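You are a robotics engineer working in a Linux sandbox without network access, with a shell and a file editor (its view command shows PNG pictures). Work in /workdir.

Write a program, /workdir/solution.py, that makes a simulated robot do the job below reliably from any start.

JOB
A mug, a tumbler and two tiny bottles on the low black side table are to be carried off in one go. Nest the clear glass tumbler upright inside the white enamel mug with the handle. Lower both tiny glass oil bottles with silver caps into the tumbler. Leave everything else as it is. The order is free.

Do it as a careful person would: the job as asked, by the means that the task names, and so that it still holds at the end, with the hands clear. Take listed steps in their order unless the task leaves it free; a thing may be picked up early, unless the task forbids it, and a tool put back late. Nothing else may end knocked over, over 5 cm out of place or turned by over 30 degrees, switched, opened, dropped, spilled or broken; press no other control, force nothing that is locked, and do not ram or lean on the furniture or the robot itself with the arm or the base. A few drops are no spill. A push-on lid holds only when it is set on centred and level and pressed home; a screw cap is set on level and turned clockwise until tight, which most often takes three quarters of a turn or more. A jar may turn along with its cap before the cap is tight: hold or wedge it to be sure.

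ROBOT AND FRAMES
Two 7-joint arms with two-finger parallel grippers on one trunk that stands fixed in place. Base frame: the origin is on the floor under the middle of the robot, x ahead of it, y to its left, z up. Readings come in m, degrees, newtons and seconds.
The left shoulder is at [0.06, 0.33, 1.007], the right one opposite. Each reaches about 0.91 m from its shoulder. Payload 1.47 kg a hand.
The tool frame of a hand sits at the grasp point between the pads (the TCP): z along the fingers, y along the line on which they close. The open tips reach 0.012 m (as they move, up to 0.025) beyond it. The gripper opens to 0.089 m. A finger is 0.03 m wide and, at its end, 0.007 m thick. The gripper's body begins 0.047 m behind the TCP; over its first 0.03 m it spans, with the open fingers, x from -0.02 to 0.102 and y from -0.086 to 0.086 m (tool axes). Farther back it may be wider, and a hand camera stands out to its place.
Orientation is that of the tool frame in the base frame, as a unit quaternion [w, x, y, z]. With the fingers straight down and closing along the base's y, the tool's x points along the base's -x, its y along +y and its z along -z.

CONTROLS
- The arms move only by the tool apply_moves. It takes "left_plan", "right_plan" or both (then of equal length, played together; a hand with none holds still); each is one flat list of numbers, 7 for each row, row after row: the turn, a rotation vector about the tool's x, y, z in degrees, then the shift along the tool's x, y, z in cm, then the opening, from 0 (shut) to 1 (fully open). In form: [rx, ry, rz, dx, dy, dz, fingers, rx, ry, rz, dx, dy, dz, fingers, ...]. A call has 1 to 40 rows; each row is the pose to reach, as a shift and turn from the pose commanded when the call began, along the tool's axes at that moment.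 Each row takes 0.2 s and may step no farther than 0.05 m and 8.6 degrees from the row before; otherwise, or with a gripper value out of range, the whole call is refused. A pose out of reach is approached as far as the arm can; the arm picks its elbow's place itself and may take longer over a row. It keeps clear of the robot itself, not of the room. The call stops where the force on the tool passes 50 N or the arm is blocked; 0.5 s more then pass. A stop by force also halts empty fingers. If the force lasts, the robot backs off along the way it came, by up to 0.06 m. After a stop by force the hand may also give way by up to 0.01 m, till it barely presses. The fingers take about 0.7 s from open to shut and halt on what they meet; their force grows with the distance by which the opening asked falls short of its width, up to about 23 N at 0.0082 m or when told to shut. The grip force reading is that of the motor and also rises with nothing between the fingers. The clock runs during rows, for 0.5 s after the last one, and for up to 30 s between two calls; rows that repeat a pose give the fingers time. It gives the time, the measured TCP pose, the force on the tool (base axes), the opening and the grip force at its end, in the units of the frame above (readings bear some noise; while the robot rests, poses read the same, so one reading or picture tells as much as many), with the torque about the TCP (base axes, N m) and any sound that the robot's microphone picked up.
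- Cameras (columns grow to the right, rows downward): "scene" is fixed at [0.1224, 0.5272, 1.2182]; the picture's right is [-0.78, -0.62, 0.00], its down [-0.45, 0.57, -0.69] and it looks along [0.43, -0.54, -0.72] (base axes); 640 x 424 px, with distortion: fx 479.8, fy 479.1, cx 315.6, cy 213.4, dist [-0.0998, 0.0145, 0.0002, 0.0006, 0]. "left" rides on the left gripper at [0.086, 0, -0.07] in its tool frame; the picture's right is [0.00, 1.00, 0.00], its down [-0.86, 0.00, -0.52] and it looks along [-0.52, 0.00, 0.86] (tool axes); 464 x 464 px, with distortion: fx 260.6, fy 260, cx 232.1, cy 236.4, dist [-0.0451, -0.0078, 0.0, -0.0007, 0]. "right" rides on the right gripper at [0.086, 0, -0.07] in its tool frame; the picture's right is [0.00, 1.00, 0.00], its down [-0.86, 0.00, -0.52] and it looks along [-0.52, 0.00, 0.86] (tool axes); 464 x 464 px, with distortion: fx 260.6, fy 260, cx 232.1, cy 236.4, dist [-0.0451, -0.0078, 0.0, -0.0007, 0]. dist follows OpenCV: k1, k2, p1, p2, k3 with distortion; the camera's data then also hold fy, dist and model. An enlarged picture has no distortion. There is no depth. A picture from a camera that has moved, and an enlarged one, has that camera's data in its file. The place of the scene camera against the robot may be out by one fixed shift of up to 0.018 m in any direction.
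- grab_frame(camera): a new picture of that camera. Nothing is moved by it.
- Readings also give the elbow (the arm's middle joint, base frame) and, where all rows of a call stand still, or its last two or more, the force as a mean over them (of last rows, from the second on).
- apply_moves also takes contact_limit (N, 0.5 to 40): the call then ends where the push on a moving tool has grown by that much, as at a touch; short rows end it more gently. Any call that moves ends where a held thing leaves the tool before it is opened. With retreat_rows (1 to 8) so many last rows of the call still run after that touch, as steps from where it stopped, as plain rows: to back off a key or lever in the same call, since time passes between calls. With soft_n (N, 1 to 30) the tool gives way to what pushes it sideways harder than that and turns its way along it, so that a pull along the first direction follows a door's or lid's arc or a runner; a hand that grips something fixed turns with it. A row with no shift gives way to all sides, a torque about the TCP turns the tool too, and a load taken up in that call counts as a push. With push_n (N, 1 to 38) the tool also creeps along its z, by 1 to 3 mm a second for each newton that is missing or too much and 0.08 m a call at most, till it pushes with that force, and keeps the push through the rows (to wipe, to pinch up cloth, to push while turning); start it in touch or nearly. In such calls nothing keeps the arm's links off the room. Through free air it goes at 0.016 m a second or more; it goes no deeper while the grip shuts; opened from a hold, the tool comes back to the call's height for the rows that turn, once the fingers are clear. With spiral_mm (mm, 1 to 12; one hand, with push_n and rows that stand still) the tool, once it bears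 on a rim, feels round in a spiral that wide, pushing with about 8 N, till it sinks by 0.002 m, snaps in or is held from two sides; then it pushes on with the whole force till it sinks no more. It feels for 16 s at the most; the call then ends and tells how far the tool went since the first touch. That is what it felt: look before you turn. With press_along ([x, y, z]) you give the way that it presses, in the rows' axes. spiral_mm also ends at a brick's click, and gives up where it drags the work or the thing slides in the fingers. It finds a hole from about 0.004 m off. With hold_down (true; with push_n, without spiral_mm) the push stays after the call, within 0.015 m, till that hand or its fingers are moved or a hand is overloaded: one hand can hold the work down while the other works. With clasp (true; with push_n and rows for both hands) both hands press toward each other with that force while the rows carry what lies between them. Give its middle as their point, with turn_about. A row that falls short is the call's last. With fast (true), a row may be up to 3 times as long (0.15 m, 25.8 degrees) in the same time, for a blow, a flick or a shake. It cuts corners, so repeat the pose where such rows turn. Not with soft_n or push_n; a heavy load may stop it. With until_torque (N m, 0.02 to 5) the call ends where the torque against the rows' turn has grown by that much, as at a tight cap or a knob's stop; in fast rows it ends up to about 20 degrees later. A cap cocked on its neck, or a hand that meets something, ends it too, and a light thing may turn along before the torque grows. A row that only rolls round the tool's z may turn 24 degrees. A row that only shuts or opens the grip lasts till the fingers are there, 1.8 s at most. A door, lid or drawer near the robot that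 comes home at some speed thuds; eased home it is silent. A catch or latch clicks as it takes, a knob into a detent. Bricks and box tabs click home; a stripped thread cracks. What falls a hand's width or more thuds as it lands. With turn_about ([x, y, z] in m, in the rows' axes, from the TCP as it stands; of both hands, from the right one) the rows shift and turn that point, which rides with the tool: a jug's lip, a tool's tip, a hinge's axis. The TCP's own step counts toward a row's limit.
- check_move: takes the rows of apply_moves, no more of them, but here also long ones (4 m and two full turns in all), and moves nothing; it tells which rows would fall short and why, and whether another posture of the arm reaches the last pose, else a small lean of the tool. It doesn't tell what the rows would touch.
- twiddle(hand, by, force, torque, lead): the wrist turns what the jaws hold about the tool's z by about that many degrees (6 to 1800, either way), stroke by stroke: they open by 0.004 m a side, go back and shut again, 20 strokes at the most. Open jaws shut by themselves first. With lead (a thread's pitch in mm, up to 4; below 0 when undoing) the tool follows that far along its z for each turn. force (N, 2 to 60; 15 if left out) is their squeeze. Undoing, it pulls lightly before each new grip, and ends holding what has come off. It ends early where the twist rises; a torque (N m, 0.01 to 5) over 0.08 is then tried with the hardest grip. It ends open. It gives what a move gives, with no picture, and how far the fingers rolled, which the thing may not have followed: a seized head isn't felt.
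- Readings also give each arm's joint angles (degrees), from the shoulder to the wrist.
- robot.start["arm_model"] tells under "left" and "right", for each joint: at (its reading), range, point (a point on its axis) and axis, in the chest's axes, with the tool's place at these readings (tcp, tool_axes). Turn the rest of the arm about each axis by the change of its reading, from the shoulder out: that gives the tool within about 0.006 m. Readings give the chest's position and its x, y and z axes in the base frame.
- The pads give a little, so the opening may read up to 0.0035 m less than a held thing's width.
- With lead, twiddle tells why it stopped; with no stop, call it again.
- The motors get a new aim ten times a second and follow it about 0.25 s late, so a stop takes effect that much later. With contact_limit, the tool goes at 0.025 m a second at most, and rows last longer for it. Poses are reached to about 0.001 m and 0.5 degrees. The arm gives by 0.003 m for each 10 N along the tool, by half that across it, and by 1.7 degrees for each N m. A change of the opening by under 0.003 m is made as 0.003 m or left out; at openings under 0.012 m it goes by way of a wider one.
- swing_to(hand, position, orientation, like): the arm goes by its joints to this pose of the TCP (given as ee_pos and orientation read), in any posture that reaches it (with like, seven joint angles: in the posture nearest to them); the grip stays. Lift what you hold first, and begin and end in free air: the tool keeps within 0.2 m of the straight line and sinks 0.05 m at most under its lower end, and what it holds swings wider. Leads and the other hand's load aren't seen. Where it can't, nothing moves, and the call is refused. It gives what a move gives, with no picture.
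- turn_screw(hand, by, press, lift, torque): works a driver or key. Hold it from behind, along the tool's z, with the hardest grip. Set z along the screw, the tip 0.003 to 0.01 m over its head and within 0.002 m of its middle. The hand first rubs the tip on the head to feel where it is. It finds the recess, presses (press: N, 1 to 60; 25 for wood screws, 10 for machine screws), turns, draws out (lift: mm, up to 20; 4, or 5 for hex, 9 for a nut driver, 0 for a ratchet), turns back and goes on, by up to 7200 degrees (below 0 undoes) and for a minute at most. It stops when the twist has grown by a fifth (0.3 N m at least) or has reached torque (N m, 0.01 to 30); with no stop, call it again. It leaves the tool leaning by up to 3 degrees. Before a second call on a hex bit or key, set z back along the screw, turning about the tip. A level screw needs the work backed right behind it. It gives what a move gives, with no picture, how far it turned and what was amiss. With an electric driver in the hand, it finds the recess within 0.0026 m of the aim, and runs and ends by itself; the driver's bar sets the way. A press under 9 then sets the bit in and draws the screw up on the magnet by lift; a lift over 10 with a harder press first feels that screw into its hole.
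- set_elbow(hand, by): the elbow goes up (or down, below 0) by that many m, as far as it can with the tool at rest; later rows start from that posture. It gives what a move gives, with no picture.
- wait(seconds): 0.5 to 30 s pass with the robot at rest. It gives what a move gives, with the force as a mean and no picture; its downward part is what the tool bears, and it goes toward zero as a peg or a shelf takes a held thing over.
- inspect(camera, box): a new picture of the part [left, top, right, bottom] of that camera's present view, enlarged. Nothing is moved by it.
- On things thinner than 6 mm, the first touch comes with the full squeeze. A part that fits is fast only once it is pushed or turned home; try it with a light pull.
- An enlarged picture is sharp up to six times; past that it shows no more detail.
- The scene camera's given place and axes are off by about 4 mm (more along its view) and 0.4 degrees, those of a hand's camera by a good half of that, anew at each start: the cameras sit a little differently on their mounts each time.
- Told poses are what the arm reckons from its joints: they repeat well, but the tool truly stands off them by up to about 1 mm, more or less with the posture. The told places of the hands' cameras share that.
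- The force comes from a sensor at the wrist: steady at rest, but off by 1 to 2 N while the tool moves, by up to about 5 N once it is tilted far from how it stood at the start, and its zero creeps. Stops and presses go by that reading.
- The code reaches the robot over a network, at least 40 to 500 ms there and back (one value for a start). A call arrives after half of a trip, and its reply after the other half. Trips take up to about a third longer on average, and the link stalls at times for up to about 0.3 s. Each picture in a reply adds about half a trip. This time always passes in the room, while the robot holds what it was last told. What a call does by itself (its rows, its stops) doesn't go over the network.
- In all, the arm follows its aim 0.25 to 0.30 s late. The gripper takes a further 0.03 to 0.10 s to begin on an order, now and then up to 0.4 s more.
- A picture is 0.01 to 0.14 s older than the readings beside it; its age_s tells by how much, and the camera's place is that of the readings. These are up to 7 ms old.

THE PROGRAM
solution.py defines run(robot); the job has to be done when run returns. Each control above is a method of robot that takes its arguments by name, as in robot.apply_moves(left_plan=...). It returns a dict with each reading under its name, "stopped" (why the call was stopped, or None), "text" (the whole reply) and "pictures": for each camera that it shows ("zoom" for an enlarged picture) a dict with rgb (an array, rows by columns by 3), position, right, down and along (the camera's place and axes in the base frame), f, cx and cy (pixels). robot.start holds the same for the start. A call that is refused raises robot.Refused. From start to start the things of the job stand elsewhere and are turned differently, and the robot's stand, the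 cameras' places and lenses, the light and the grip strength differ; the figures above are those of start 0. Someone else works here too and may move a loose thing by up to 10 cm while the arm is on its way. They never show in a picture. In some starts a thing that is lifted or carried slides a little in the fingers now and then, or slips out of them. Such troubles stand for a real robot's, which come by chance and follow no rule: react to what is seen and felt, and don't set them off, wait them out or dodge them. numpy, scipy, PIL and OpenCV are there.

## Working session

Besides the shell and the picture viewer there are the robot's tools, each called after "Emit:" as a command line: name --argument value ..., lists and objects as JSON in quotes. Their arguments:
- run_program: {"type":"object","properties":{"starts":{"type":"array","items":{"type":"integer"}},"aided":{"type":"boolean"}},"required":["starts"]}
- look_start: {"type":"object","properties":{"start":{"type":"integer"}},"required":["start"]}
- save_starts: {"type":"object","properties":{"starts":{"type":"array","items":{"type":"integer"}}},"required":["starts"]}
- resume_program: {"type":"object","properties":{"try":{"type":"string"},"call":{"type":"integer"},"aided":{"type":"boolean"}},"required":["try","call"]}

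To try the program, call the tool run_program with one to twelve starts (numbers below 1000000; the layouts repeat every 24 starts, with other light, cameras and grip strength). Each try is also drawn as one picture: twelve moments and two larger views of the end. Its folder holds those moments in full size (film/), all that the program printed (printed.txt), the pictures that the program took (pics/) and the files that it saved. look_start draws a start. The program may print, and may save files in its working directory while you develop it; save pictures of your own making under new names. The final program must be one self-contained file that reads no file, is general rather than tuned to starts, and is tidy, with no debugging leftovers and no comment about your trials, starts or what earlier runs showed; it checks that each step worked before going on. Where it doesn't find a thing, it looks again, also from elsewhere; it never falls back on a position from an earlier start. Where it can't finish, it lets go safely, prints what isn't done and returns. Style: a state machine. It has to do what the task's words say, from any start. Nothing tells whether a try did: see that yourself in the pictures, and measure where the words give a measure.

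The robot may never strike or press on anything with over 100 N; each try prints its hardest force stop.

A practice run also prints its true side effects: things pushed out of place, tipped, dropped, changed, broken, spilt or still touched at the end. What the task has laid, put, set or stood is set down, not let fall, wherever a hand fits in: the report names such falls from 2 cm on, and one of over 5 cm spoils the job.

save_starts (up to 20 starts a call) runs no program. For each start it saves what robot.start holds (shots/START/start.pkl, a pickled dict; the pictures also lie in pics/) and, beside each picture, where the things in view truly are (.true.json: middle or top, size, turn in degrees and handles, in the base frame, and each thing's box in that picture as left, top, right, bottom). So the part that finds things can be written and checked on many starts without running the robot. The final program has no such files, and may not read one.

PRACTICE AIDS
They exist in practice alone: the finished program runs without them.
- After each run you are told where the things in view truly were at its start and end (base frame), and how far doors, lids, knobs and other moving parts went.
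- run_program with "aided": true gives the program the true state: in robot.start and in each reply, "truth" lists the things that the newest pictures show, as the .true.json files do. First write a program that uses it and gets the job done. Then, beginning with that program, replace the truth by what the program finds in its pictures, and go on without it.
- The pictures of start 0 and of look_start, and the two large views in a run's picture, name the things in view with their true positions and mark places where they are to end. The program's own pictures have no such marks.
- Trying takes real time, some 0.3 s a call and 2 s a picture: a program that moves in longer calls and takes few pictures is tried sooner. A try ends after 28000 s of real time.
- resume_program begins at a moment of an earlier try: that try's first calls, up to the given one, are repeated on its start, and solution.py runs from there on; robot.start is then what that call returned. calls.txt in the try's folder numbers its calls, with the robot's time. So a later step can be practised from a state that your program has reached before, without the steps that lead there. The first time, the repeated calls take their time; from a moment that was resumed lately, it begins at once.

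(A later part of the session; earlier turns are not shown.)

```bash
cd /workdir; ls; ls src dev dev/stub runs; wc -l src/* dev/stub/*; cat src/a_head.py src/b_arm.py
```

```text
dev
pics
runs
shots
solution.py
src
start0
dev:
big.jpg
big.py
build.py
d1.py
d2.py
e1.py
e2.py
e3.py
e4.py
fake.py
lib.py
m_left_0.jpg
m_left_12.jpg
m_right_0.jpg
m_right_12.jpg
m_scene_0.jpg
m_scene_12.jpg
mont.py
o1.txt
o2.txt
ortho.png
ortho.py
sheet.jpg
sheet.py
stub
sub.py
t.jpg
t.png
t1.py
t2.py
t3.py
t4.py
t5.py
t6.py
tab.py
wire.py
xcore.py

dev/stub:
j_sight.py

runs:
003_start13
004_start13
005_start13
006_start13
007_start13
008_start0

src:
a_head.py
b_arm.py
c_room.py
e_view.py
f_table.py
h_hand.py
i_plan.py
k_job.py
  102 src/a_head.py
  111 src/b_arm.py
  102 src/c_room.py
   97 src/e_view.py
   62 src/f_table.py
   98 src/h_hand.py
  163 src/i_plan.py
  364 src/k_job.py
   55 dev/stub/j_sight.py
 1154 total
"""Nest the glass tumbler in the enamel mug and lower both tiny oil bottles into the tumbler.

The program is a state machine (class Job). It finds the table and the things on it in its
pictures, calibrates the hand cameras on those things, and plans each motion against a model
of the arms and the room. A bottle that cannot be taken from above and brought to the tumbler
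by one hand is first stood on a free spot of the table. Lengths are in metres.
"""
import itertools
from dataclasses import dataclass

import cv2
import numpy as np
from scipy import ndimage
from scipy.optimize import least_squares
from scipy.sparse import coo_matrix
from scipy.sparse.csgraph import dijkstra
from scipy.spatial.transform import Rotation

UP = np.array([0.0, 0.0, 1.0])
FULL_OPEN = 0.0889
MOST_STRETCH = 0.645    # from shoulder to wrist, a little short of the straight arm
LEAST_GAP = 0.002       # to other things, on slow straight moves
SWING_GAP = 0.02        # to other things, while an arm swings by its joints
LOOK_BACK = 0.05        # how far behind a grasp the hand takes its last look
SPINS = 105             # degrees by which a carried thing may be turned, either way

TABLE_TOP = 0.45
TABLE_SIZE = (0.55, 0.50)


class Trouble(Exception):
    """A step did not work out; the state machine decides what follows."""


# ---------------------------------------------------------------- geometry

def unit(v):
    v = np.asarray(v, float)
    return v / np.linalg.norm(v, axis=-1, keepdims=True)


def heading(degrees):
    a = np.radians(degrees)
    return np.stack([np.cos(a), np.sin(a), np.zeros_like(a)], -1)


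def bearing(v):
    return float(np.degrees(np.arctan2(v[1], v[0])))


def at_height(p, z):
    return np.array([p[0], p[1], z], float)


def flat_distance(a, b):
    return np.linalg.norm(np.asarray(a)[..., :2] - np.asarray(b)[..., :2], axis=-1)


def turn(axis, degrees):
    return Rotation.from_rotvec(unit(axis) * np.radians(degrees)).as_matrix()


def angle_between(a, b):
    return np.degrees(Rotation.from_matrix(a.T @ b).magnitude())


def tool_axes(yaw, tilt=0.0, lean=0.0):
    """Fingers down with the camera on the side `yaw`, then pointed toward that side by `tilt`
    and sideways by `lean`."""
    x = heading(yaw)
    axes = np.stack([x, np.cross(-UP, x), -UP], 1)
    return axes @ turn([0, 1, 0], tilt) @ turn([1, 0, 0], lean)


@dataclass
class Pose:
    p: np.ndarray
    R: np.ndarray

    def shifted(self, by):
        return Pose(self.p + by, self.R)

    def backed(self, by):
        """Drawn back along the fingers."""
        return Pose(self.p - by * self.R[:, 2], self.R)

    def to_base(self, local):
        return self.p + np.asarray(local) @ self.R.T

    def to_local(self, points):
        return (np.asarray(points) - self.p) @ self.R


def poses_between(a, b, step, step_degrees):
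    """Evenly spaced poses on the straight way from a to b, without a itself."""
    spin = Rotation.from_matrix(a.R.T @ b.R).as_rotvec()
    n = int(max(1, np.ceil(np.linalg.norm(b.p - a.p) / step),
                np.ceil(np.degrees(np.linalg.norm(spin)) / step_degrees)))
    return [Pose(a.p + (b.p - a.p) * k / n, a.R @ Rotation.from_rotvec(spin * k / n).as_matrix())
            for k in range(1, n + 1)]


# ---------------------------------------------------------------- the arms' shape and motion

def tip_reach(opening):
    """How far the finger tips stand beyond the TCP at this opening."""
    return np.sqrt(0.055 ** 2 - (opening / 2 - 0.009) ** 2) - 0.030


def hand_spheres(opening):
    """Spheres (x, y, z, radius in the tool frame) that cover the gripper and its camera."""
    tip, half = tip_reach(opening), opening / 2
    swing = np.arcsin((half - 0.009) / 0.055) + np.radians(33)
    spheres = []
    for side in (-1, 1):
        for x in (-0.0105, 0.0, 0.0105):
            spheres += [(x, side * (half + 0.003 + back / 20), tip - back, 0.004 + back / 25)
                        for back in (0.004, 0.013, 0.023, 0.033)]
        spheres += [(x, side * (half + 0.011), tip - 0.046, 0.010) for x in (-0.008, 0.008)]
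        spheres += [(0, side * (half + 0.026), tip - 0.061, 0.012),
                    (0, side * (0.035 + 0.044 * np.sin(swing)), -0.091 + 0.044 * np.cos(swing), 0.012)]
        spheres += [(0, side * 0.030, -0.068, 0.027), (0, side * 0.022, -0.100, 0.035),
                    (0, side * 0.012, -0.132, 0.040)]
    spheres += [(0, 0, -0.068, 0.027), (-0.040, 0, -0.105, 0.028), (0, -0.044, -0.165, 0.015),
                (0.088, 0, -0.076, 0.022), (0.066, 0, -0.094, 0.012), (0.048, 0, -0.108, 0.012),
                (0, 0, -0.170, 0.041), (0, 0, -0.205, 0.045), (0, 0, -0.245, 0.052)]
    return np.array(spheres)


class Arm:
    """Kinematics of one arm for batches of joint angles (radians), in the base frame."""

    def __init__(self, model, chest):
        self.zero = np.radians(model["at"])
        self.low, self.high = np.radians(model["range"]).T
        self.points = chest.to_base(model["point"])
        self.axes = unit(np.array(model["axis"]) @ chest.R.T)
        self.tcp = chest.to_base(model["tcp"])
        self.tool = Rotation.from_matrix(chest.R @ np.array(model["tool_axes"]).T).as_matrix()
        self.cross = [np.cross(np.eye(3), axis) for axis in self.axes]
        self.shoulder = self.points[1]
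        upper, elbow, wrist = self.points[2:5]
        fore = self.axes[4] * ((elbow - wrist) @ self.axes[4])
        links = [(1, self.shoulder + (upper - self.shoulder) * k, 0.080) for k in (0.0, 0.3, 0.6)]
        links += [(3, elbow + self.axes[3] * k, 0.085) for k in (-0.035, 0.035)]
        links += [(3, wrist + fore * k, 0.062) for k in (0.9, 0.7, 0.55)]
        links += [(4, wrist + fore * k, 0.070) for k in (0.38, 0.2)]
        links += [(4, wrist + self.axes[5] * k, 0.056) for k in (-0.035, 0.0, 0.035)]
        self.link_index = [link[0] for link in links]
        self.link_centres = np.array([link[1] for link in links])
        self.link_radii = np.array([link[2] for link in links])

    def frames(self, q):
        """Rotation and shift of each link against the arm's reference posture."""
        R = np.broadcast_to(np.eye(3), (len(q), 3, 3))
        t = np.zeros((len(q), 3))
        out = []
        for j, K in enumerate(self.cross):
            a = (q[:, j] - self.zero[j])[:, None, None]
            joint = np.eye(3) + np.sin(a) * K + (1 - np.cos(a)) * (K @ K)
            turned = R @ joint
            t = t + R @ self.points[j] - turned @ self.points[j]
            R = turned
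            out.append((R, t))
        return out

    def forward(self, q):
        R, t = self.frames(q)[-1]
        return R @ self.tcp + t, R @ self.tool

    def pose(self, q):
        p, R = self.forward(q[None])
        return Pose(p[0], R[0])

    def solve(self, p, R, q, held=None):
        """Joint angles near q for the tool poses p, R, and whether each pose is reached.
        The joint `held` keeps its angle."""
        q, margin = np.array(q, float), np.radians(4)
        reached, todo = np.zeros(len(q), bool), np.arange(len(q))
        for _ in range(24):
            frames = self.frames(q[todo])
            tcp = frames[-1][0] @ self.tcp + frames[-1][1]
            spin = Rotation.from_matrix(R[todo] @ (frames[-1][0] @ self.tool).transpose(0, 2, 1)).as_rotvec()
            error = np.concatenate([p[todo] - tcp, 0.25 * spin], 1)
            size = np.linalg.norm(error, axis=1)
            axes = np.stack([F @ self.axes[j] * (j != held) for j, (F, _) in enumerate(frames)], 1)
            points = np.stack([F @ self.points[j] + t for j, (F, t) in enumerate(frames)], 1)
            J = np.concatenate([np.cross(axes, tcp[:, None] - points), 0.25 * axes], 2)
            damping = (1e-5 + 0.02 * size)[:, None, None] * np.eye(6)
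            step = (J @ np.linalg.solve(J.transpose(0, 2, 1) @ J + damping, error[..., None]))[..., 0]
            step /= np.maximum(1, np.abs(step).max(1, keepdims=True) / 0.4)
            q[todo] = np.clip(q[todo] + step, self.low + margin, self.high - margin)
            reached[todo] = size < 5e-4
            todo = todo[size >= 5e-4]
            if not len(todo):
                break
        return q, reached & (self.stretch(q) < MOST_STRETCH)

    def stretch(self, q):
        """Distance from the shoulder to the wrist; it is largest with a straight elbow."""
        R, t = self.frames(q)[4]
        return np.linalg.norm(R @ self.points[4] + t - self.shoulder, axis=1)

    def spheres(self, q, on_tool):
        """Centres (n, m, 3) and radii (m) of the links' spheres followed by those on the tool."""
        frames = self.frames(q)
        links = [frames[j][0] @ c + frames[j][1] for j, c in zip(self.link_index, self.link_centres)]
        R, t = frames[-1]
        tool = (self.tcp + on_tool[:, :3] @ self.tool.T) @ R.transpose(0, 2, 1) + t[:, None]
        return (np.concatenate([np.stack(links, 1), tool], 1),
                np.concatenate([self.link_radii, on_tool[:, 3]]))
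```

```bash
cd /workdir; cat src/c_room.py src/e_view.py src/h_hand.py
```

```text
# ---------------------------------------------------------------- the things and the room

@dataclass(eq=False)
class Thing:
    """A loose thing. `cover` lists upright cylinders (radius, height) that enclose it, `mark` is
    the level circle (radius, height) by which it is seen, and `foot` is where it was last seen."""
    name: str
    cover: tuple
    mark: tuple
    foot: np.ndarray = None

    @property
    def height(self):
        return max(height for _, height in self.cover)

    @property
    def top(self):
        """The middle of the mark."""
        return self.foot + self.mark[1] * UP

    def spheres(self, tool):
        """Spheres in the tool's frame that stand for the thing while it is held."""
        radius = self.cover[0][0]
        size = min(radius, 0.0125)
        round_it = heading(np.arange(0, 360, 45.0)) * (radius - size) if radius > size else np.zeros((1, 3))
        levels = np.linspace(size, self.height - size, 3)
        centres = (self.foot + round_it[:, None] + levels[:, None] * UP).reshape(-1, 3)
        return np.column_stack([tool.to_local(centres), np.full(len(centres), size)])


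@dataclass(eq=False)
class Bottle(Thing):
    body_grip: float = 0.0     # the height at which slanted fingers take its body
    cap_grip: float = 0.0      # the height of the finger tips when they take its cap from above


def the_things():
    """The things of the job, then the two tall ones that stand in the way."""
    return (Thing("mug", ((0.046, 0.081), (0.078, 0.066)), (0.0435, 0.079)),
            Thing("tumbler", ((0.041, 0.092),), (0.0387, 0.092)),
            Bottle("tall bottle", ((0.012, 0.040), (0.008, 0.050)), (0.0065, 0.050), None, 0.030, 0.039),
            Bottle("short bottle", ((0.012, 0.022), (0.008, 0.028)), (0.0065, 0.028), None, 0.020, 0.022),
            Thing("tube", ((0.026, 0.06), (0.030, 0.11), (0.033, 0.145), (0.036, 0.183)), (0.023, 0.03)),
            Thing("massager", ((0.048, 0.11), (0.035, 0.135), (0.018, 0.16), (0.012, 0.275)), (0.009, 0.258)))


# Boxes (low corner, high corner) that the arms keep out of, in the table's frame.
FURNITURE = np.array([
    [0.0, 0.0, 0.0, *TABLE_SIZE, TABLE_TOP - 0.012],   # the table, less the room that fingers need
    [0.562, -0.062, 0.0, 1.2, 0.5, 0.737],             # the rack to its right
    [0.588, -0.040, 0.0, 1.2, 0.5, 0.785],             # the mixer on the rack, in three steps
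    [0.588, 0.058, 0.0, 1.2, 0.5, 0.835],
    [0.588, 0.178, 0.0, 1.2, 0.5, 0.925],
    [0.27, 0.275, 0.0, 0.51, 0.5, 0.56],               # the telephone, in two steps
    [0.27, 0.335, 0.0, 0.51, 0.5, 0.69],
    [0.09, 0.335, 0.0, 0.28, 0.5, 0.52],               # the case beside it
    [-0.206, 0.238, 0.0, -0.166, 0.278, 2.0],          # the pole of the floor lamp
    [-2.0, 0.495, 0.0, 2.0, 1.0, 3.0],                 # the wall
])
# The same for the robot's own platform and the feet of its arms, in the base frame.
TRUNK = np.array([[-0.16, -0.48, 0.0, 0.16, 0.48, 0.74],
                  [-0.005, 0.265, 0.0, 0.125, 0.395, 0.88],
                  [-0.005, -0.395, 0.0, 0.125, -0.265, 0.88]])


def outside(*excess):
    """The signed distance to a shape from how far a point exceeds it along each of its axes."""
    return np.sqrt(sum(np.maximum(e, 0) ** 2 for e in excess)) + np.minimum(np.maximum.reduce(excess), 0)


class Room:
    """Distances to the furniture, which goes with the table, and to the loose things."""

    def __init__(self, table, things):
        self.table, self.things = table, things

    def distance(self, points, ignore=()):
        """A thing that has not been seen may stand anywhere on the table."""
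        unseen = max((thing.height for thing in self.things if thing.foot is None), default=-TABLE_TOP)
        furniture = np.vstack([FURNITURE, [0, 0, 0, *TABLE_SIZE, TABLE_TOP + unseen]])
        nearest = np.full(points.shape[:-1], np.inf, np.float32)
        for boxes, seen in ((furniture, self.table.to_local(points)), (TRUNK, points)):
            x, y, z = np.moveaxis(seen, -1, 0).astype(np.float32, order="C")
            for box in boxes.tolist():
                excess = [np.maximum(box[k] - c, c - box[k + 3]) for k, c in enumerate((x, y, z))]
                nearest = np.minimum(nearest, outside(*excess))
        for thing in self.things:
            if thing.foot is not None and thing not in ignore:
                across = flat_distance(points, thing.foot)
                for radius, height in thing.cover:
                    nearest = np.minimum(nearest, outside(across - radius, z - thing.foot[2] - height))
        return nearest

    def from_edge(self, points):
        """How far points lie inside the outline of the table."""
        local = self.table.to_local(points)[..., :2]
        return np.minimum(local, TABLE_SIZE - local).min(-1)

    def on_table(self, x, y):
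        return self.table.to_base([x, y, TABLE_TOP])


# ---------------------------------------------------------------- pictures

class View:
    """One picture with its camera. A hand camera's place is corrected by the hand's `mount`."""

    def __init__(self, picture, hand=None):
        self.rgb = np.asarray(picture["rgb"], np.float32)
        axes = np.stack([picture["right"], picture["down"], picture["along"]], 1)
        self.told = Pose(np.array(picture["position"], float), Rotation.from_matrix(axes).as_matrix())
        self.focal = np.array([picture["f"], picture.get("fy", picture["f"])])
        self.centre = np.array([picture["cx"], picture["cy"]])
        self.dist = np.array(picture.get("dist", np.zeros(5)), float)
        self.hand = hand
        self.tool = hand and hand.pose
        self.light = np.log(self.rgb.mean(2) + 12.0)
        self.visible = self._not_behind_gripper()

    @property
    def camera(self):
        return mounted(self.told, self.hand.mount) if self.hand else self.told

    def pixels(self, points):
        return self.project(self.camera.to_local(points))

    def project(self, local):
        depth = np.maximum(local[..., 2], 1e-3)
        x, y = local[..., 0] / depth, local[..., 1] / depth
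        k1, k2, p1, p2, _ = self.dist
        r = np.minimum(x * x + y * y, 2.5)
        gain = 1 + k1 * r + k2 * r * r
        bent = [x * gain + 2 * p1 * x * y + p2 * (r + 2 * x * x),
                y * gain + p1 * (r + 2 * y * y) + 2 * p2 * x * y]
        return np.stack(bent, -1) * self.focal + self.centre

    def pixel_size(self, point):
        """The length that one pixel covers at this point."""
        return self.camera.to_local(point)[2] / self.focal[0]

    def _not_behind_gripper(self):
        mask = np.ones(self.light.shape, np.uint8)
        if self.hand:
            tip, half = tip_reach(self.hand.opening) + 0.002, self.hand.opening / 2
            parts = [[(x, y, z) for x in (-0.024, 0.026) for y in (-0.06, 0.06) for z in (-0.046, -0.08)]]
            for side in (-1, 1):
                outline = [(half - 0.002, tip), (half + 0.010, tip), (half + 0.012, tip - 0.035),
                           (half - 0.002, tip - 0.06)]
                joint = [(half, tip - 0.036), (half + 0.018, tip - 0.036), (half + 0.042, tip - 0.066),
                         (half, tip - 0.066)]
                parts += [[(x, side * y, z) for x in (-0.018, 0.018) for y, z in shape]
                          for shape in (outline, joint)]
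            for part in parts:
                corners = np.clip(self.pixels(self.tool.to_base(part)), -4000, 4000).astype(np.int32)
                cv2.fillConvexPoly(mask, cv2.convexHull(corners), 0)
        return mask.astype(np.float32)

    def sample(self, points, image=None):
        """The picture's values at a grid of points, and where those are in sight."""
        px = np.clip(self.pixels(points), -50, 5000).astype(np.float32)
        values = cv2.remap(self.light if image is None else image, px[..., 0], px[..., 1],
                           cv2.INTER_LINEAR, borderMode=cv2.BORDER_REPLICATE)
        seen = cv2.remap(self.visible, px[..., 0], px[..., 1], cv2.INTER_LINEAR, borderValue=0)
        return values, seen > 0.99


def mounted(camera, mount):
    """The camera's pose after a small shift and turn in its own axes."""
    return Pose(camera.to_base(mount[:3]), camera.R @ Rotation.from_rotvec(mount[3:]).as_matrix())


class Patch:
    """A level grid of points; pictures are resampled on it, so level circles look round."""

    def __init__(self, frame, low, high, cell):
        self.frame, self.low, self.cell = frame, np.array(low, float), cell
        u, v = np.meshgrid(*(np.arange(a, b + cell / 2, cell) for a, b in zip(low, high)))
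        self.flat = frame.to_base(np.stack([u, v, np.zeros_like(u)], -1))

    @classmethod
    def around(cls, point, half, cell):
        return cls(Pose(at_height(point, 0), np.eye(3)), (-half, -half), (half, half), cell)

    def at(self, z):
        return self.flat + z * UP

    def peaks(self, score, apart, count):
        """The best local maxima of a map on this grid, as (value, point)."""
        size = 2 * int(apart / self.cell) + 1
        rows, columns = np.nonzero(score >= ndimage.maximum_filter(score, size))
        order = np.argsort(-score[rows, columns])[:count]
        return [(float(score[rows[k], columns[k]]), self.flat[rows[k], columns[k]].copy()) for k in order]


def gradient(image, blur):
    smooth = cv2.GaussianBlur(image, (0, 0), blur)
    return cv2.Sobel(smooth, cv2.CV_32F, 1, 0) / 8, cv2.Sobel(smooth, cv2.CV_32F, 0, 1) / 8


# ---------------------------------------------------------------- moving one hand

class Hand:
    """One arm with its gripper and camera: the latest readings and the plain moves."""

    def __init__(self, name, robot, readings):
        self.name, self.robot, self.readings = name, robot, readings
        chest = Pose(np.array(readings["chest position"]), np.array(readings["chest axes"]).T)
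        self.arm = Arm(readings["arm_model"][name], chest)
        self.asked = self.opening
        self.mount = np.zeros(6)
        self.first_view = View(readings["pictures"][name], self)
        told, tool = self.first_view.told, self.pose
        self.camera = Pose(tool.to_local(told.p), tool.R.T @ told.R)
        self.load = None

    @property
    def pose(self):
        quaternion = np.roll(self.readings[self.name + "_orientation"], -1)
        return Pose(np.array(self.readings[self.name + "_ee_pos"]), Rotation.from_quat(quaternion).as_matrix())

    @property
    def joints(self):
        return np.radians(self.readings[self.name + "_joint angles"])

    @property
    def opening(self):
        return self.readings[self.name + "_opening"]

    @property
    def force(self):
        return np.array(self.readings[self.name + "_contact_force"])

    def call(self, control, **arguments):
        try:
            reply = control(**arguments)
        except self.robot.Refused as refusal:
            raise Trouble(f"the robot refused a move: {refusal}") from None
        self.readings.update(reply)
        return reply

    def follow(self, poses, **limits):
        """Play the poses as rows. Returns why the robot stopped short, or None."""
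        fingers = float(np.clip(self.asked / FULL_OPEN, 0, 1))
        for first in range(0, len(poses), 40):
            here, rows = self.pose, []
            for pose in poses[first:first + 40]:
                spin = Rotation.from_matrix(here.R.T @ pose.R).as_rotvec(degrees=True)
                rows += [*spin.tolist(), *(100 * here.to_local(pose.p)).tolist(), fingers]
            stopped = self.call(self.robot.apply_moves, **{self.name + "_plan": rows}, **limits)["stopped"]
            if stopped:
                return stopped
        return None

    def move(self, goal, step=0.02):
        """Go straight to a pose through free air."""
        stopped = self.follow(poses_between(self.pose, goal, step, 7))
        if stopped:
            raise Trouble(f"the {self.name} hand was stopped: {stopped}")

    def settle(self, goal):
        """Go to a pose and take out what is left of the error."""
        for _ in range(3):
            self.move(goal)
            if np.linalg.norm(self.pose.p - goal.p) < 0.0005:
                break

    def feel(self, goal, step, newtons):
        """Go straight toward a pose until something is touched; tells whether it was."""
        return self.follow(poses_between(self.pose, goal, step, 2), contact_limit=newtons) is not None

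    def swing(self, joints):
        goal = self.arm.pose(joints)
        stopped = self.call(self.robot.swing_to, hand=self.name, position=goal.p.tolist(),
                            orientation=np.roll(Rotation.from_matrix(goal.R).as_quat(), 1).tolist(),
                            like=np.degrees(joints).tolist())["stopped"]
        if stopped:
            raise Trouble(f"the {self.name} arm was stopped: {stopped}")

    def set_fingers(self, opening):
        if abs(opening - self.asked) > 0.001:
            self.asked = opening
            self.follow([self.pose] * 2)

    def wide_view(self):
        return View(self.call(self.robot.grab_frame, camera=self.name)["pictures"][self.name], self)

    def close_view(self, point, half):
        """An enlarged picture of what lies within `half` of a point."""
        tool, lens = self.pose, self.first_view
        local = Pose(tool.to_base(self.camera.p), tool.R @ self.camera.R).to_local(point)
        size = np.array(lens.light.shape[::-1])
        reach = np.clip(half * lens.focal[0] * np.linalg.norm(local) / local[2] ** 2, size[0] / 12, size.min() / 2)
        middle = np.clip(lens.project(local), reach, size - reach)
        box = np.concatenate([middle - reach, middle + reach]).round().astype(int).tolist()
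        return View(self.call(self.robot.inspect, camera=self.name, box=box)["pictures"]["zoom"], self)
```

```bash
cd /workdir; cat src/i_plan.py dev/stub/j_sight.py
```

```text
# ---------------------------------------------------------------- planning

class Planner:
    """Finds postures and ways for a hand that keep clear of the room and of the other arm.
    A `shape` is the list of spheres on the tool; `ignore` names things that it may touch."""

    def __init__(self, room):
        self.room = room
        self.random = np.random.default_rng(0)

    def gaps(self, hand, joints, shape, ignore=(), other=None):
        """For each posture, the least distance to the room and, if it is given, to the other arm."""
        centres, radii = hand.arm.spheres(joints, shape)
        distance = self.room.distance(centres, ignore)
        if other:
            theirs, sizes = other.arm.spheres(other.joints[None], hand_spheres(other.opening))
            for centre, size in zip(theirs[0][sizes > 0.011], sizes[sizes > 0.011]):
                distance = np.minimum(distance, np.linalg.norm(centres - centre, axis=-1) - size - 0.03)
        return (distance - radii).min(1)

    def postures(self, hand, p, R, shape, ignore=(), swivel=0.0):
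        """Elbow-up postures for the poses p, R with the third joint at `swivel`, and their gaps
        (-inf where a pose is out of reach)."""
        arm = hand.arm
        seeds = np.tile([0.0, 1.0, swivel, 1.9, 0, 0.2, 0], (len(p), 1))
        now, wanted = (tcp - 0.25 * axes[:, :, 2] - arm.shoulder for tcp, axes in (arm.forward(seeds), (p, R)))
        seeds[:, 0] = (np.arctan2(wanted[:, 1], wanted[:, 0]) - np.arctan2(now[:, 1], now[:, 0])) * arm.axes[0][2]
        spin = Rotation.from_matrix(arm.forward(seeds)[1].transpose(0, 2, 1) @ R).as_quat(canonical=True)
        seeds[:, 6] = 2 * np.arctan2(spin[:, 2], spin[:, 3]) * np.sign(arm.axes[6] @ arm.tool[:, 2])
        joints, reached = arm.solve(p, R, seeds, held=2)
        gap = np.full(len(p), -np.inf)
        gap[reached] = self.gaps(hand, joints[reached], shape, ignore)
        return joints, gap

    def straight(self, hand, joints, shift, shape, ignore):
        """Shift the tool from each posture. Returns the postures at the end, the least gaps on the
        way and the gaps at the end."""
        p, R = hand.arm.forward(joints)
        least = np.full(len(p), np.inf)
        for share in (1 / 3, 2 / 3, 1):
            joints, reached = hand.arm.solve(p + share * shift, R, joints, held=2)
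            last = np.where(reached, self.gaps(hand, joints, shape, ignore), -np.inf)
            least = np.minimum(least, last)
        return joints, least, last

    def ways_out(self, hand, joints, shape, ignore=()):
        """From each posture, the best straight shift into air free enough for a swing. Returns the
        postures at the ends and the least gaps on the ways (-inf where there is none)."""
        ends, gap, merit = joints.copy(), np.full(len(joints), -np.inf), np.full(len(joints), -np.inf)
        for shift in 0.07 * np.vstack([UP, UP + heading(np.arange(0, 360, 45.0))]):
            todo = np.flatnonzero(merit < 1.5 * SWING_GAP)
            if len(todo):
                there, least, last = self.straight(hand, joints[todo], shift, shape, ignore)
                rating = np.where(last > SWING_GAP, least + 0.1 * last, -np.inf)
                better = rating > merit[todo]
                chosen = todo[better]
                ends[chosen], gap[chosen], merit[chosen] = there[better], least[better], rating[better]
        return ends, gap

    def approaches(self, hand, poses, shape, ignore=(), swivel=0.0):
        """Rate the ways to the poses from free air; each ends along the fingers. Returns their
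        merits (-inf where there is none) and the postures in which they begin."""
        p, R = np.array([pose.p for pose in poses]), np.array([pose.R for pose in poses])
        joints, gap = self.postures(hand, p, R, shape, ignore, swivel)
        strain = (np.maximum(hand.arm.stretch(joints) - 0.62, 0) / 5
                  + np.maximum(np.abs(joints[:, 6]) - np.radians(110), 0) / 100)
        live = np.flatnonzero(gap > LEAST_GAP)
        if len(live):
            behind, near, _ = self.straight(hand, joints[live], -LOOK_BACK * R[live, :, 2], shape, ignore)
            joints[live], far = self.ways_out(hand, behind, shape, ignore)
            gap[live] = np.minimum(gap[live], np.minimum(near, far))
        return np.where(gap > LEAST_GAP, np.minimum(gap, SWING_GAP) - strain, -np.inf), joints

    def swing_way(self, hand, goal, other):
        """Postures that take the empty hand to `goal` along straight lines in joint space, or None."""
        start, shape = hand.joints, hand_spheres(hand.opening)

        def least_gap(a, b, steps=24):
            joints = (a + (b - a) * np.linspace(0, 1, steps)[:, None, None]).reshape(-1, 7)
            return self.gaps(hand, joints, shape, other=other).reshape(steps, -1).min(0)

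        needed = min(SWING_GAP, least_gap(start, goal, 2)[0] - 0.002)
        if least_gap(start, goal)[0] > needed:
            return [goal]
        for spread in (0.15, 0.25, 0.4, 0.4, 0.6, 0.6):
            vias = start + (goal - start) * self.random.random((150, 1))
            vias += spread * self.random.normal(size=vias.shape) * [1, 1, 0.3, 1, 0.3, 0.7, 1]
            vias = np.clip(vias, hand.arm.low + 0.2, hand.arm.high - 0.2)
            vias = vias[(hand.arm.stretch(vias) < MOST_STRETCH) & (least_gap(vias, vias, 1) > 2 * SWING_GAP)]
            if len(vias):
                vias = vias[np.minimum(least_gap(start, vias), least_gap(vias, goal)) > needed]
            if len(vias):
                length = np.linalg.norm(vias - start, axis=1) + np.linalg.norm(vias - goal, axis=1)
                return [vias[length.argmin()], goal]
        return None

    def margins(self, hand, joints, gap):
        """The gaps, but no more than what is left of the arm's reach."""
        return np.minimum(gap, MOST_STRETCH - hand.arm.stretch(joints) + LEAST_GAP)

    def follow(self, hand, joints, poses, shape, ignore):
        """The least margin that the arm keeps on its way from this posture through the poses."""
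        way = [joints]
        for pose in poses:
            solved, reached = hand.arm.solve(pose.p[None], pose.R[None], way[-1][None], held=2)
            if not reached[0]:
                return -np.inf
            way.append(solved[0])
        way = np.array(way[1:])
        return self.margins(hand, way, self.gaps(hand, way, shape, ignore)).min()

    def level_way(self, hand, start, joints, goals, merits, shape, ignore):
        """A way over the table to one of the goals that only shifts level and turns about the
        vertical, so that what is held stays upright. Returns its poses and its least margin."""
        cell, spins = 0.0125, np.arange(-SPINS, SPINS + 1, 15.0)
        table = self.room.table
        ends = table.to_local([pose.p for pose in [start, *goals]])
        xs, ys = (np.arange(ends[0, k] % cell, ends[:, k].max() + 0.05, cell) for k in (0, 1))
        S, X, Y = np.meshgrid(spins, xs[xs > ends[:, 0].min() - 0.05], ys, indexing="ij")
        p = table.to_base(np.column_stack([X.ravel(), Y.ravel(), np.full(X.size, ends[0, 2])]))
        R = Rotation.from_rotvec(S.reshape(-1, 1) * UP, degrees=True).as_matrix() @ start.R
        postures, gap = self.postures(hand, p, R, shape, ignore, joints[2])
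        gap = np.minimum(self.margins(hand, postures, gap), self.room.from_edge(p + R @ shape[-1, :3]) - 0.018)

        def node(pose):
            spin = bearing((pose.R @ start.R.T)[:, 0])
            return np.argmin(flat_distance(p, pose.p) + np.abs(S.ravel() - spin))

        first = node(start)
        gap[first] = max(gap[first], LEAST_GAP)
        graph = grid_graph(S.shape, 1 + (0.015 / np.clip(gap, 1e-4, 0.03)) ** 2, gap > 0, postures)
        cost, before = dijkstra(graph, directed=False, indices=first, return_predecessors=True)
        rating = merits - 2e-5 * cost[[node(goal) for goal in goals]]
        for k in np.argsort(-rating)[:min(4, np.isfinite(rating).sum())]:
            nodes = [node(goals[k])]
            while nodes[0] != first:
                nodes.insert(0, before[nodes[0]])
            track = ndimage.convolve1d(np.column_stack([p[nodes], S.ravel()[nodes]]), [0.15, 0.7, 0.15], axis=0)
            way = [start]
            for pose in [Pose(row[:3], turn(UP, row[3]) @ start.R) for row in track[1:-1]] + [goals[k]]:
                way += poses_between(way[-1], pose, 0.022, 7.6)
            margin = self.follow(hand, joints, way[1:], shape, ignore)
            if margin > 0:
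                return way[1:], margin
        return None, -np.inf


def grid_graph(size, toll, free, postures):
    """The graph that joins the free cells of a 3-D grid to neighbours with a like posture."""
    index = np.arange(len(toll)).reshape(size)
    edges = []
    for step in itertools.product((-1, 0, 1), repeat=3):
        if step > (0, 0, 0):
            a, b = (index[tuple(slice(max(-way * d, 0), n - max(way * d, 0)) for d, n in zip(step, size))].ravel()
                    for way in (1, -1))
            change = np.abs(postures[a] - postures[b]).max(1)
            keep = free[a] & free[b] & (change < 0.6)
            weight = (np.linalg.norm(step) + change) * (toll[a] + toll[b])
            edges.append((weight[keep], a[keep], b[keep]))
    weight, a, b = map(np.concatenate, zip(*edges))
    return coo_matrix((weight, (a, b)), (len(toll), len(toll))).tocsr()


SURVEY = {"left": ((0.30, 0.15, -100), (0.14, 0.14, 0), (0.20, 0.22, 100)),
          "right": ((0.35, 0.10, -100), (0.47, 0.10, 0), (0.42, 0.18, 100))}


class Moved(Trouble):
    pass


class Sight:
    def __init__(self, robot, hands, room):
        self.hands, self.room = hands, room
        self.readings = hands[0].readings
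        self.known = {}

    def absorb(self):
        for t in self.readings.get("truth", []):
            n = t["name"]
            if n == "small oil bottle":
                n = "tall bottle" if t["size"][2] > 0.03 else "short bottle"
            n = {"enamel mug": "mug"}.get(n, n)
            if "foot_top_z" in t:
                c = np.array([*t["centre"][:2], t["foot_top_z"][0]])
                if n == "mug":
                    c = c - 0.016 * heading(t["yaw"])
                self.known[n] = (c, t["tilt"])

    def find_table(self):
        self.absorb()
        R = turn(UP, -45)
        self.room.table = Pose(at_height(self.known["mug"][0], 0) - R @ [0.085, 0.258, 0], R)

    def find_things(self, views):
        self.absorb()
        for t in self.room.things:
            t.foot = self.known[t.name][0] if t.name in self.known else None
        self.room.things[4].foot = self.room.on_table(0.35, 0.098)
        self.room.things[5].foot = self.room.on_table(0.496, 0.213)

    def confirm(self, hand, thing):
        hand.close_view(thing.top, thing.mark[0] + 0.025)
        self.absorb()
        new = self.known[thing.name][0]
        print("confirm", thing.name, (1000 * (new - thing.foot)).round(1), "tilt", self.known[thing.name][1])
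        far = flat_distance(new, thing.foot) > 0.015
        thing.foot = new
        if far and not hand.load:
            hand.move(hand.pose.backed(0.05))
            raise Moved("moved " + thing.name)

    def held(self, hand):
        thing = hand.load.transfer.thing
        hand.close_view(hand.pose.to_base(hand.load.offset) + thing.mark[1] * UP, thing.mark[0] + 0.025)

    def bare_around(self, spots):
        return flat_distance(spots, self.room.on_table(0.127, 0.118)) - 0.04
```

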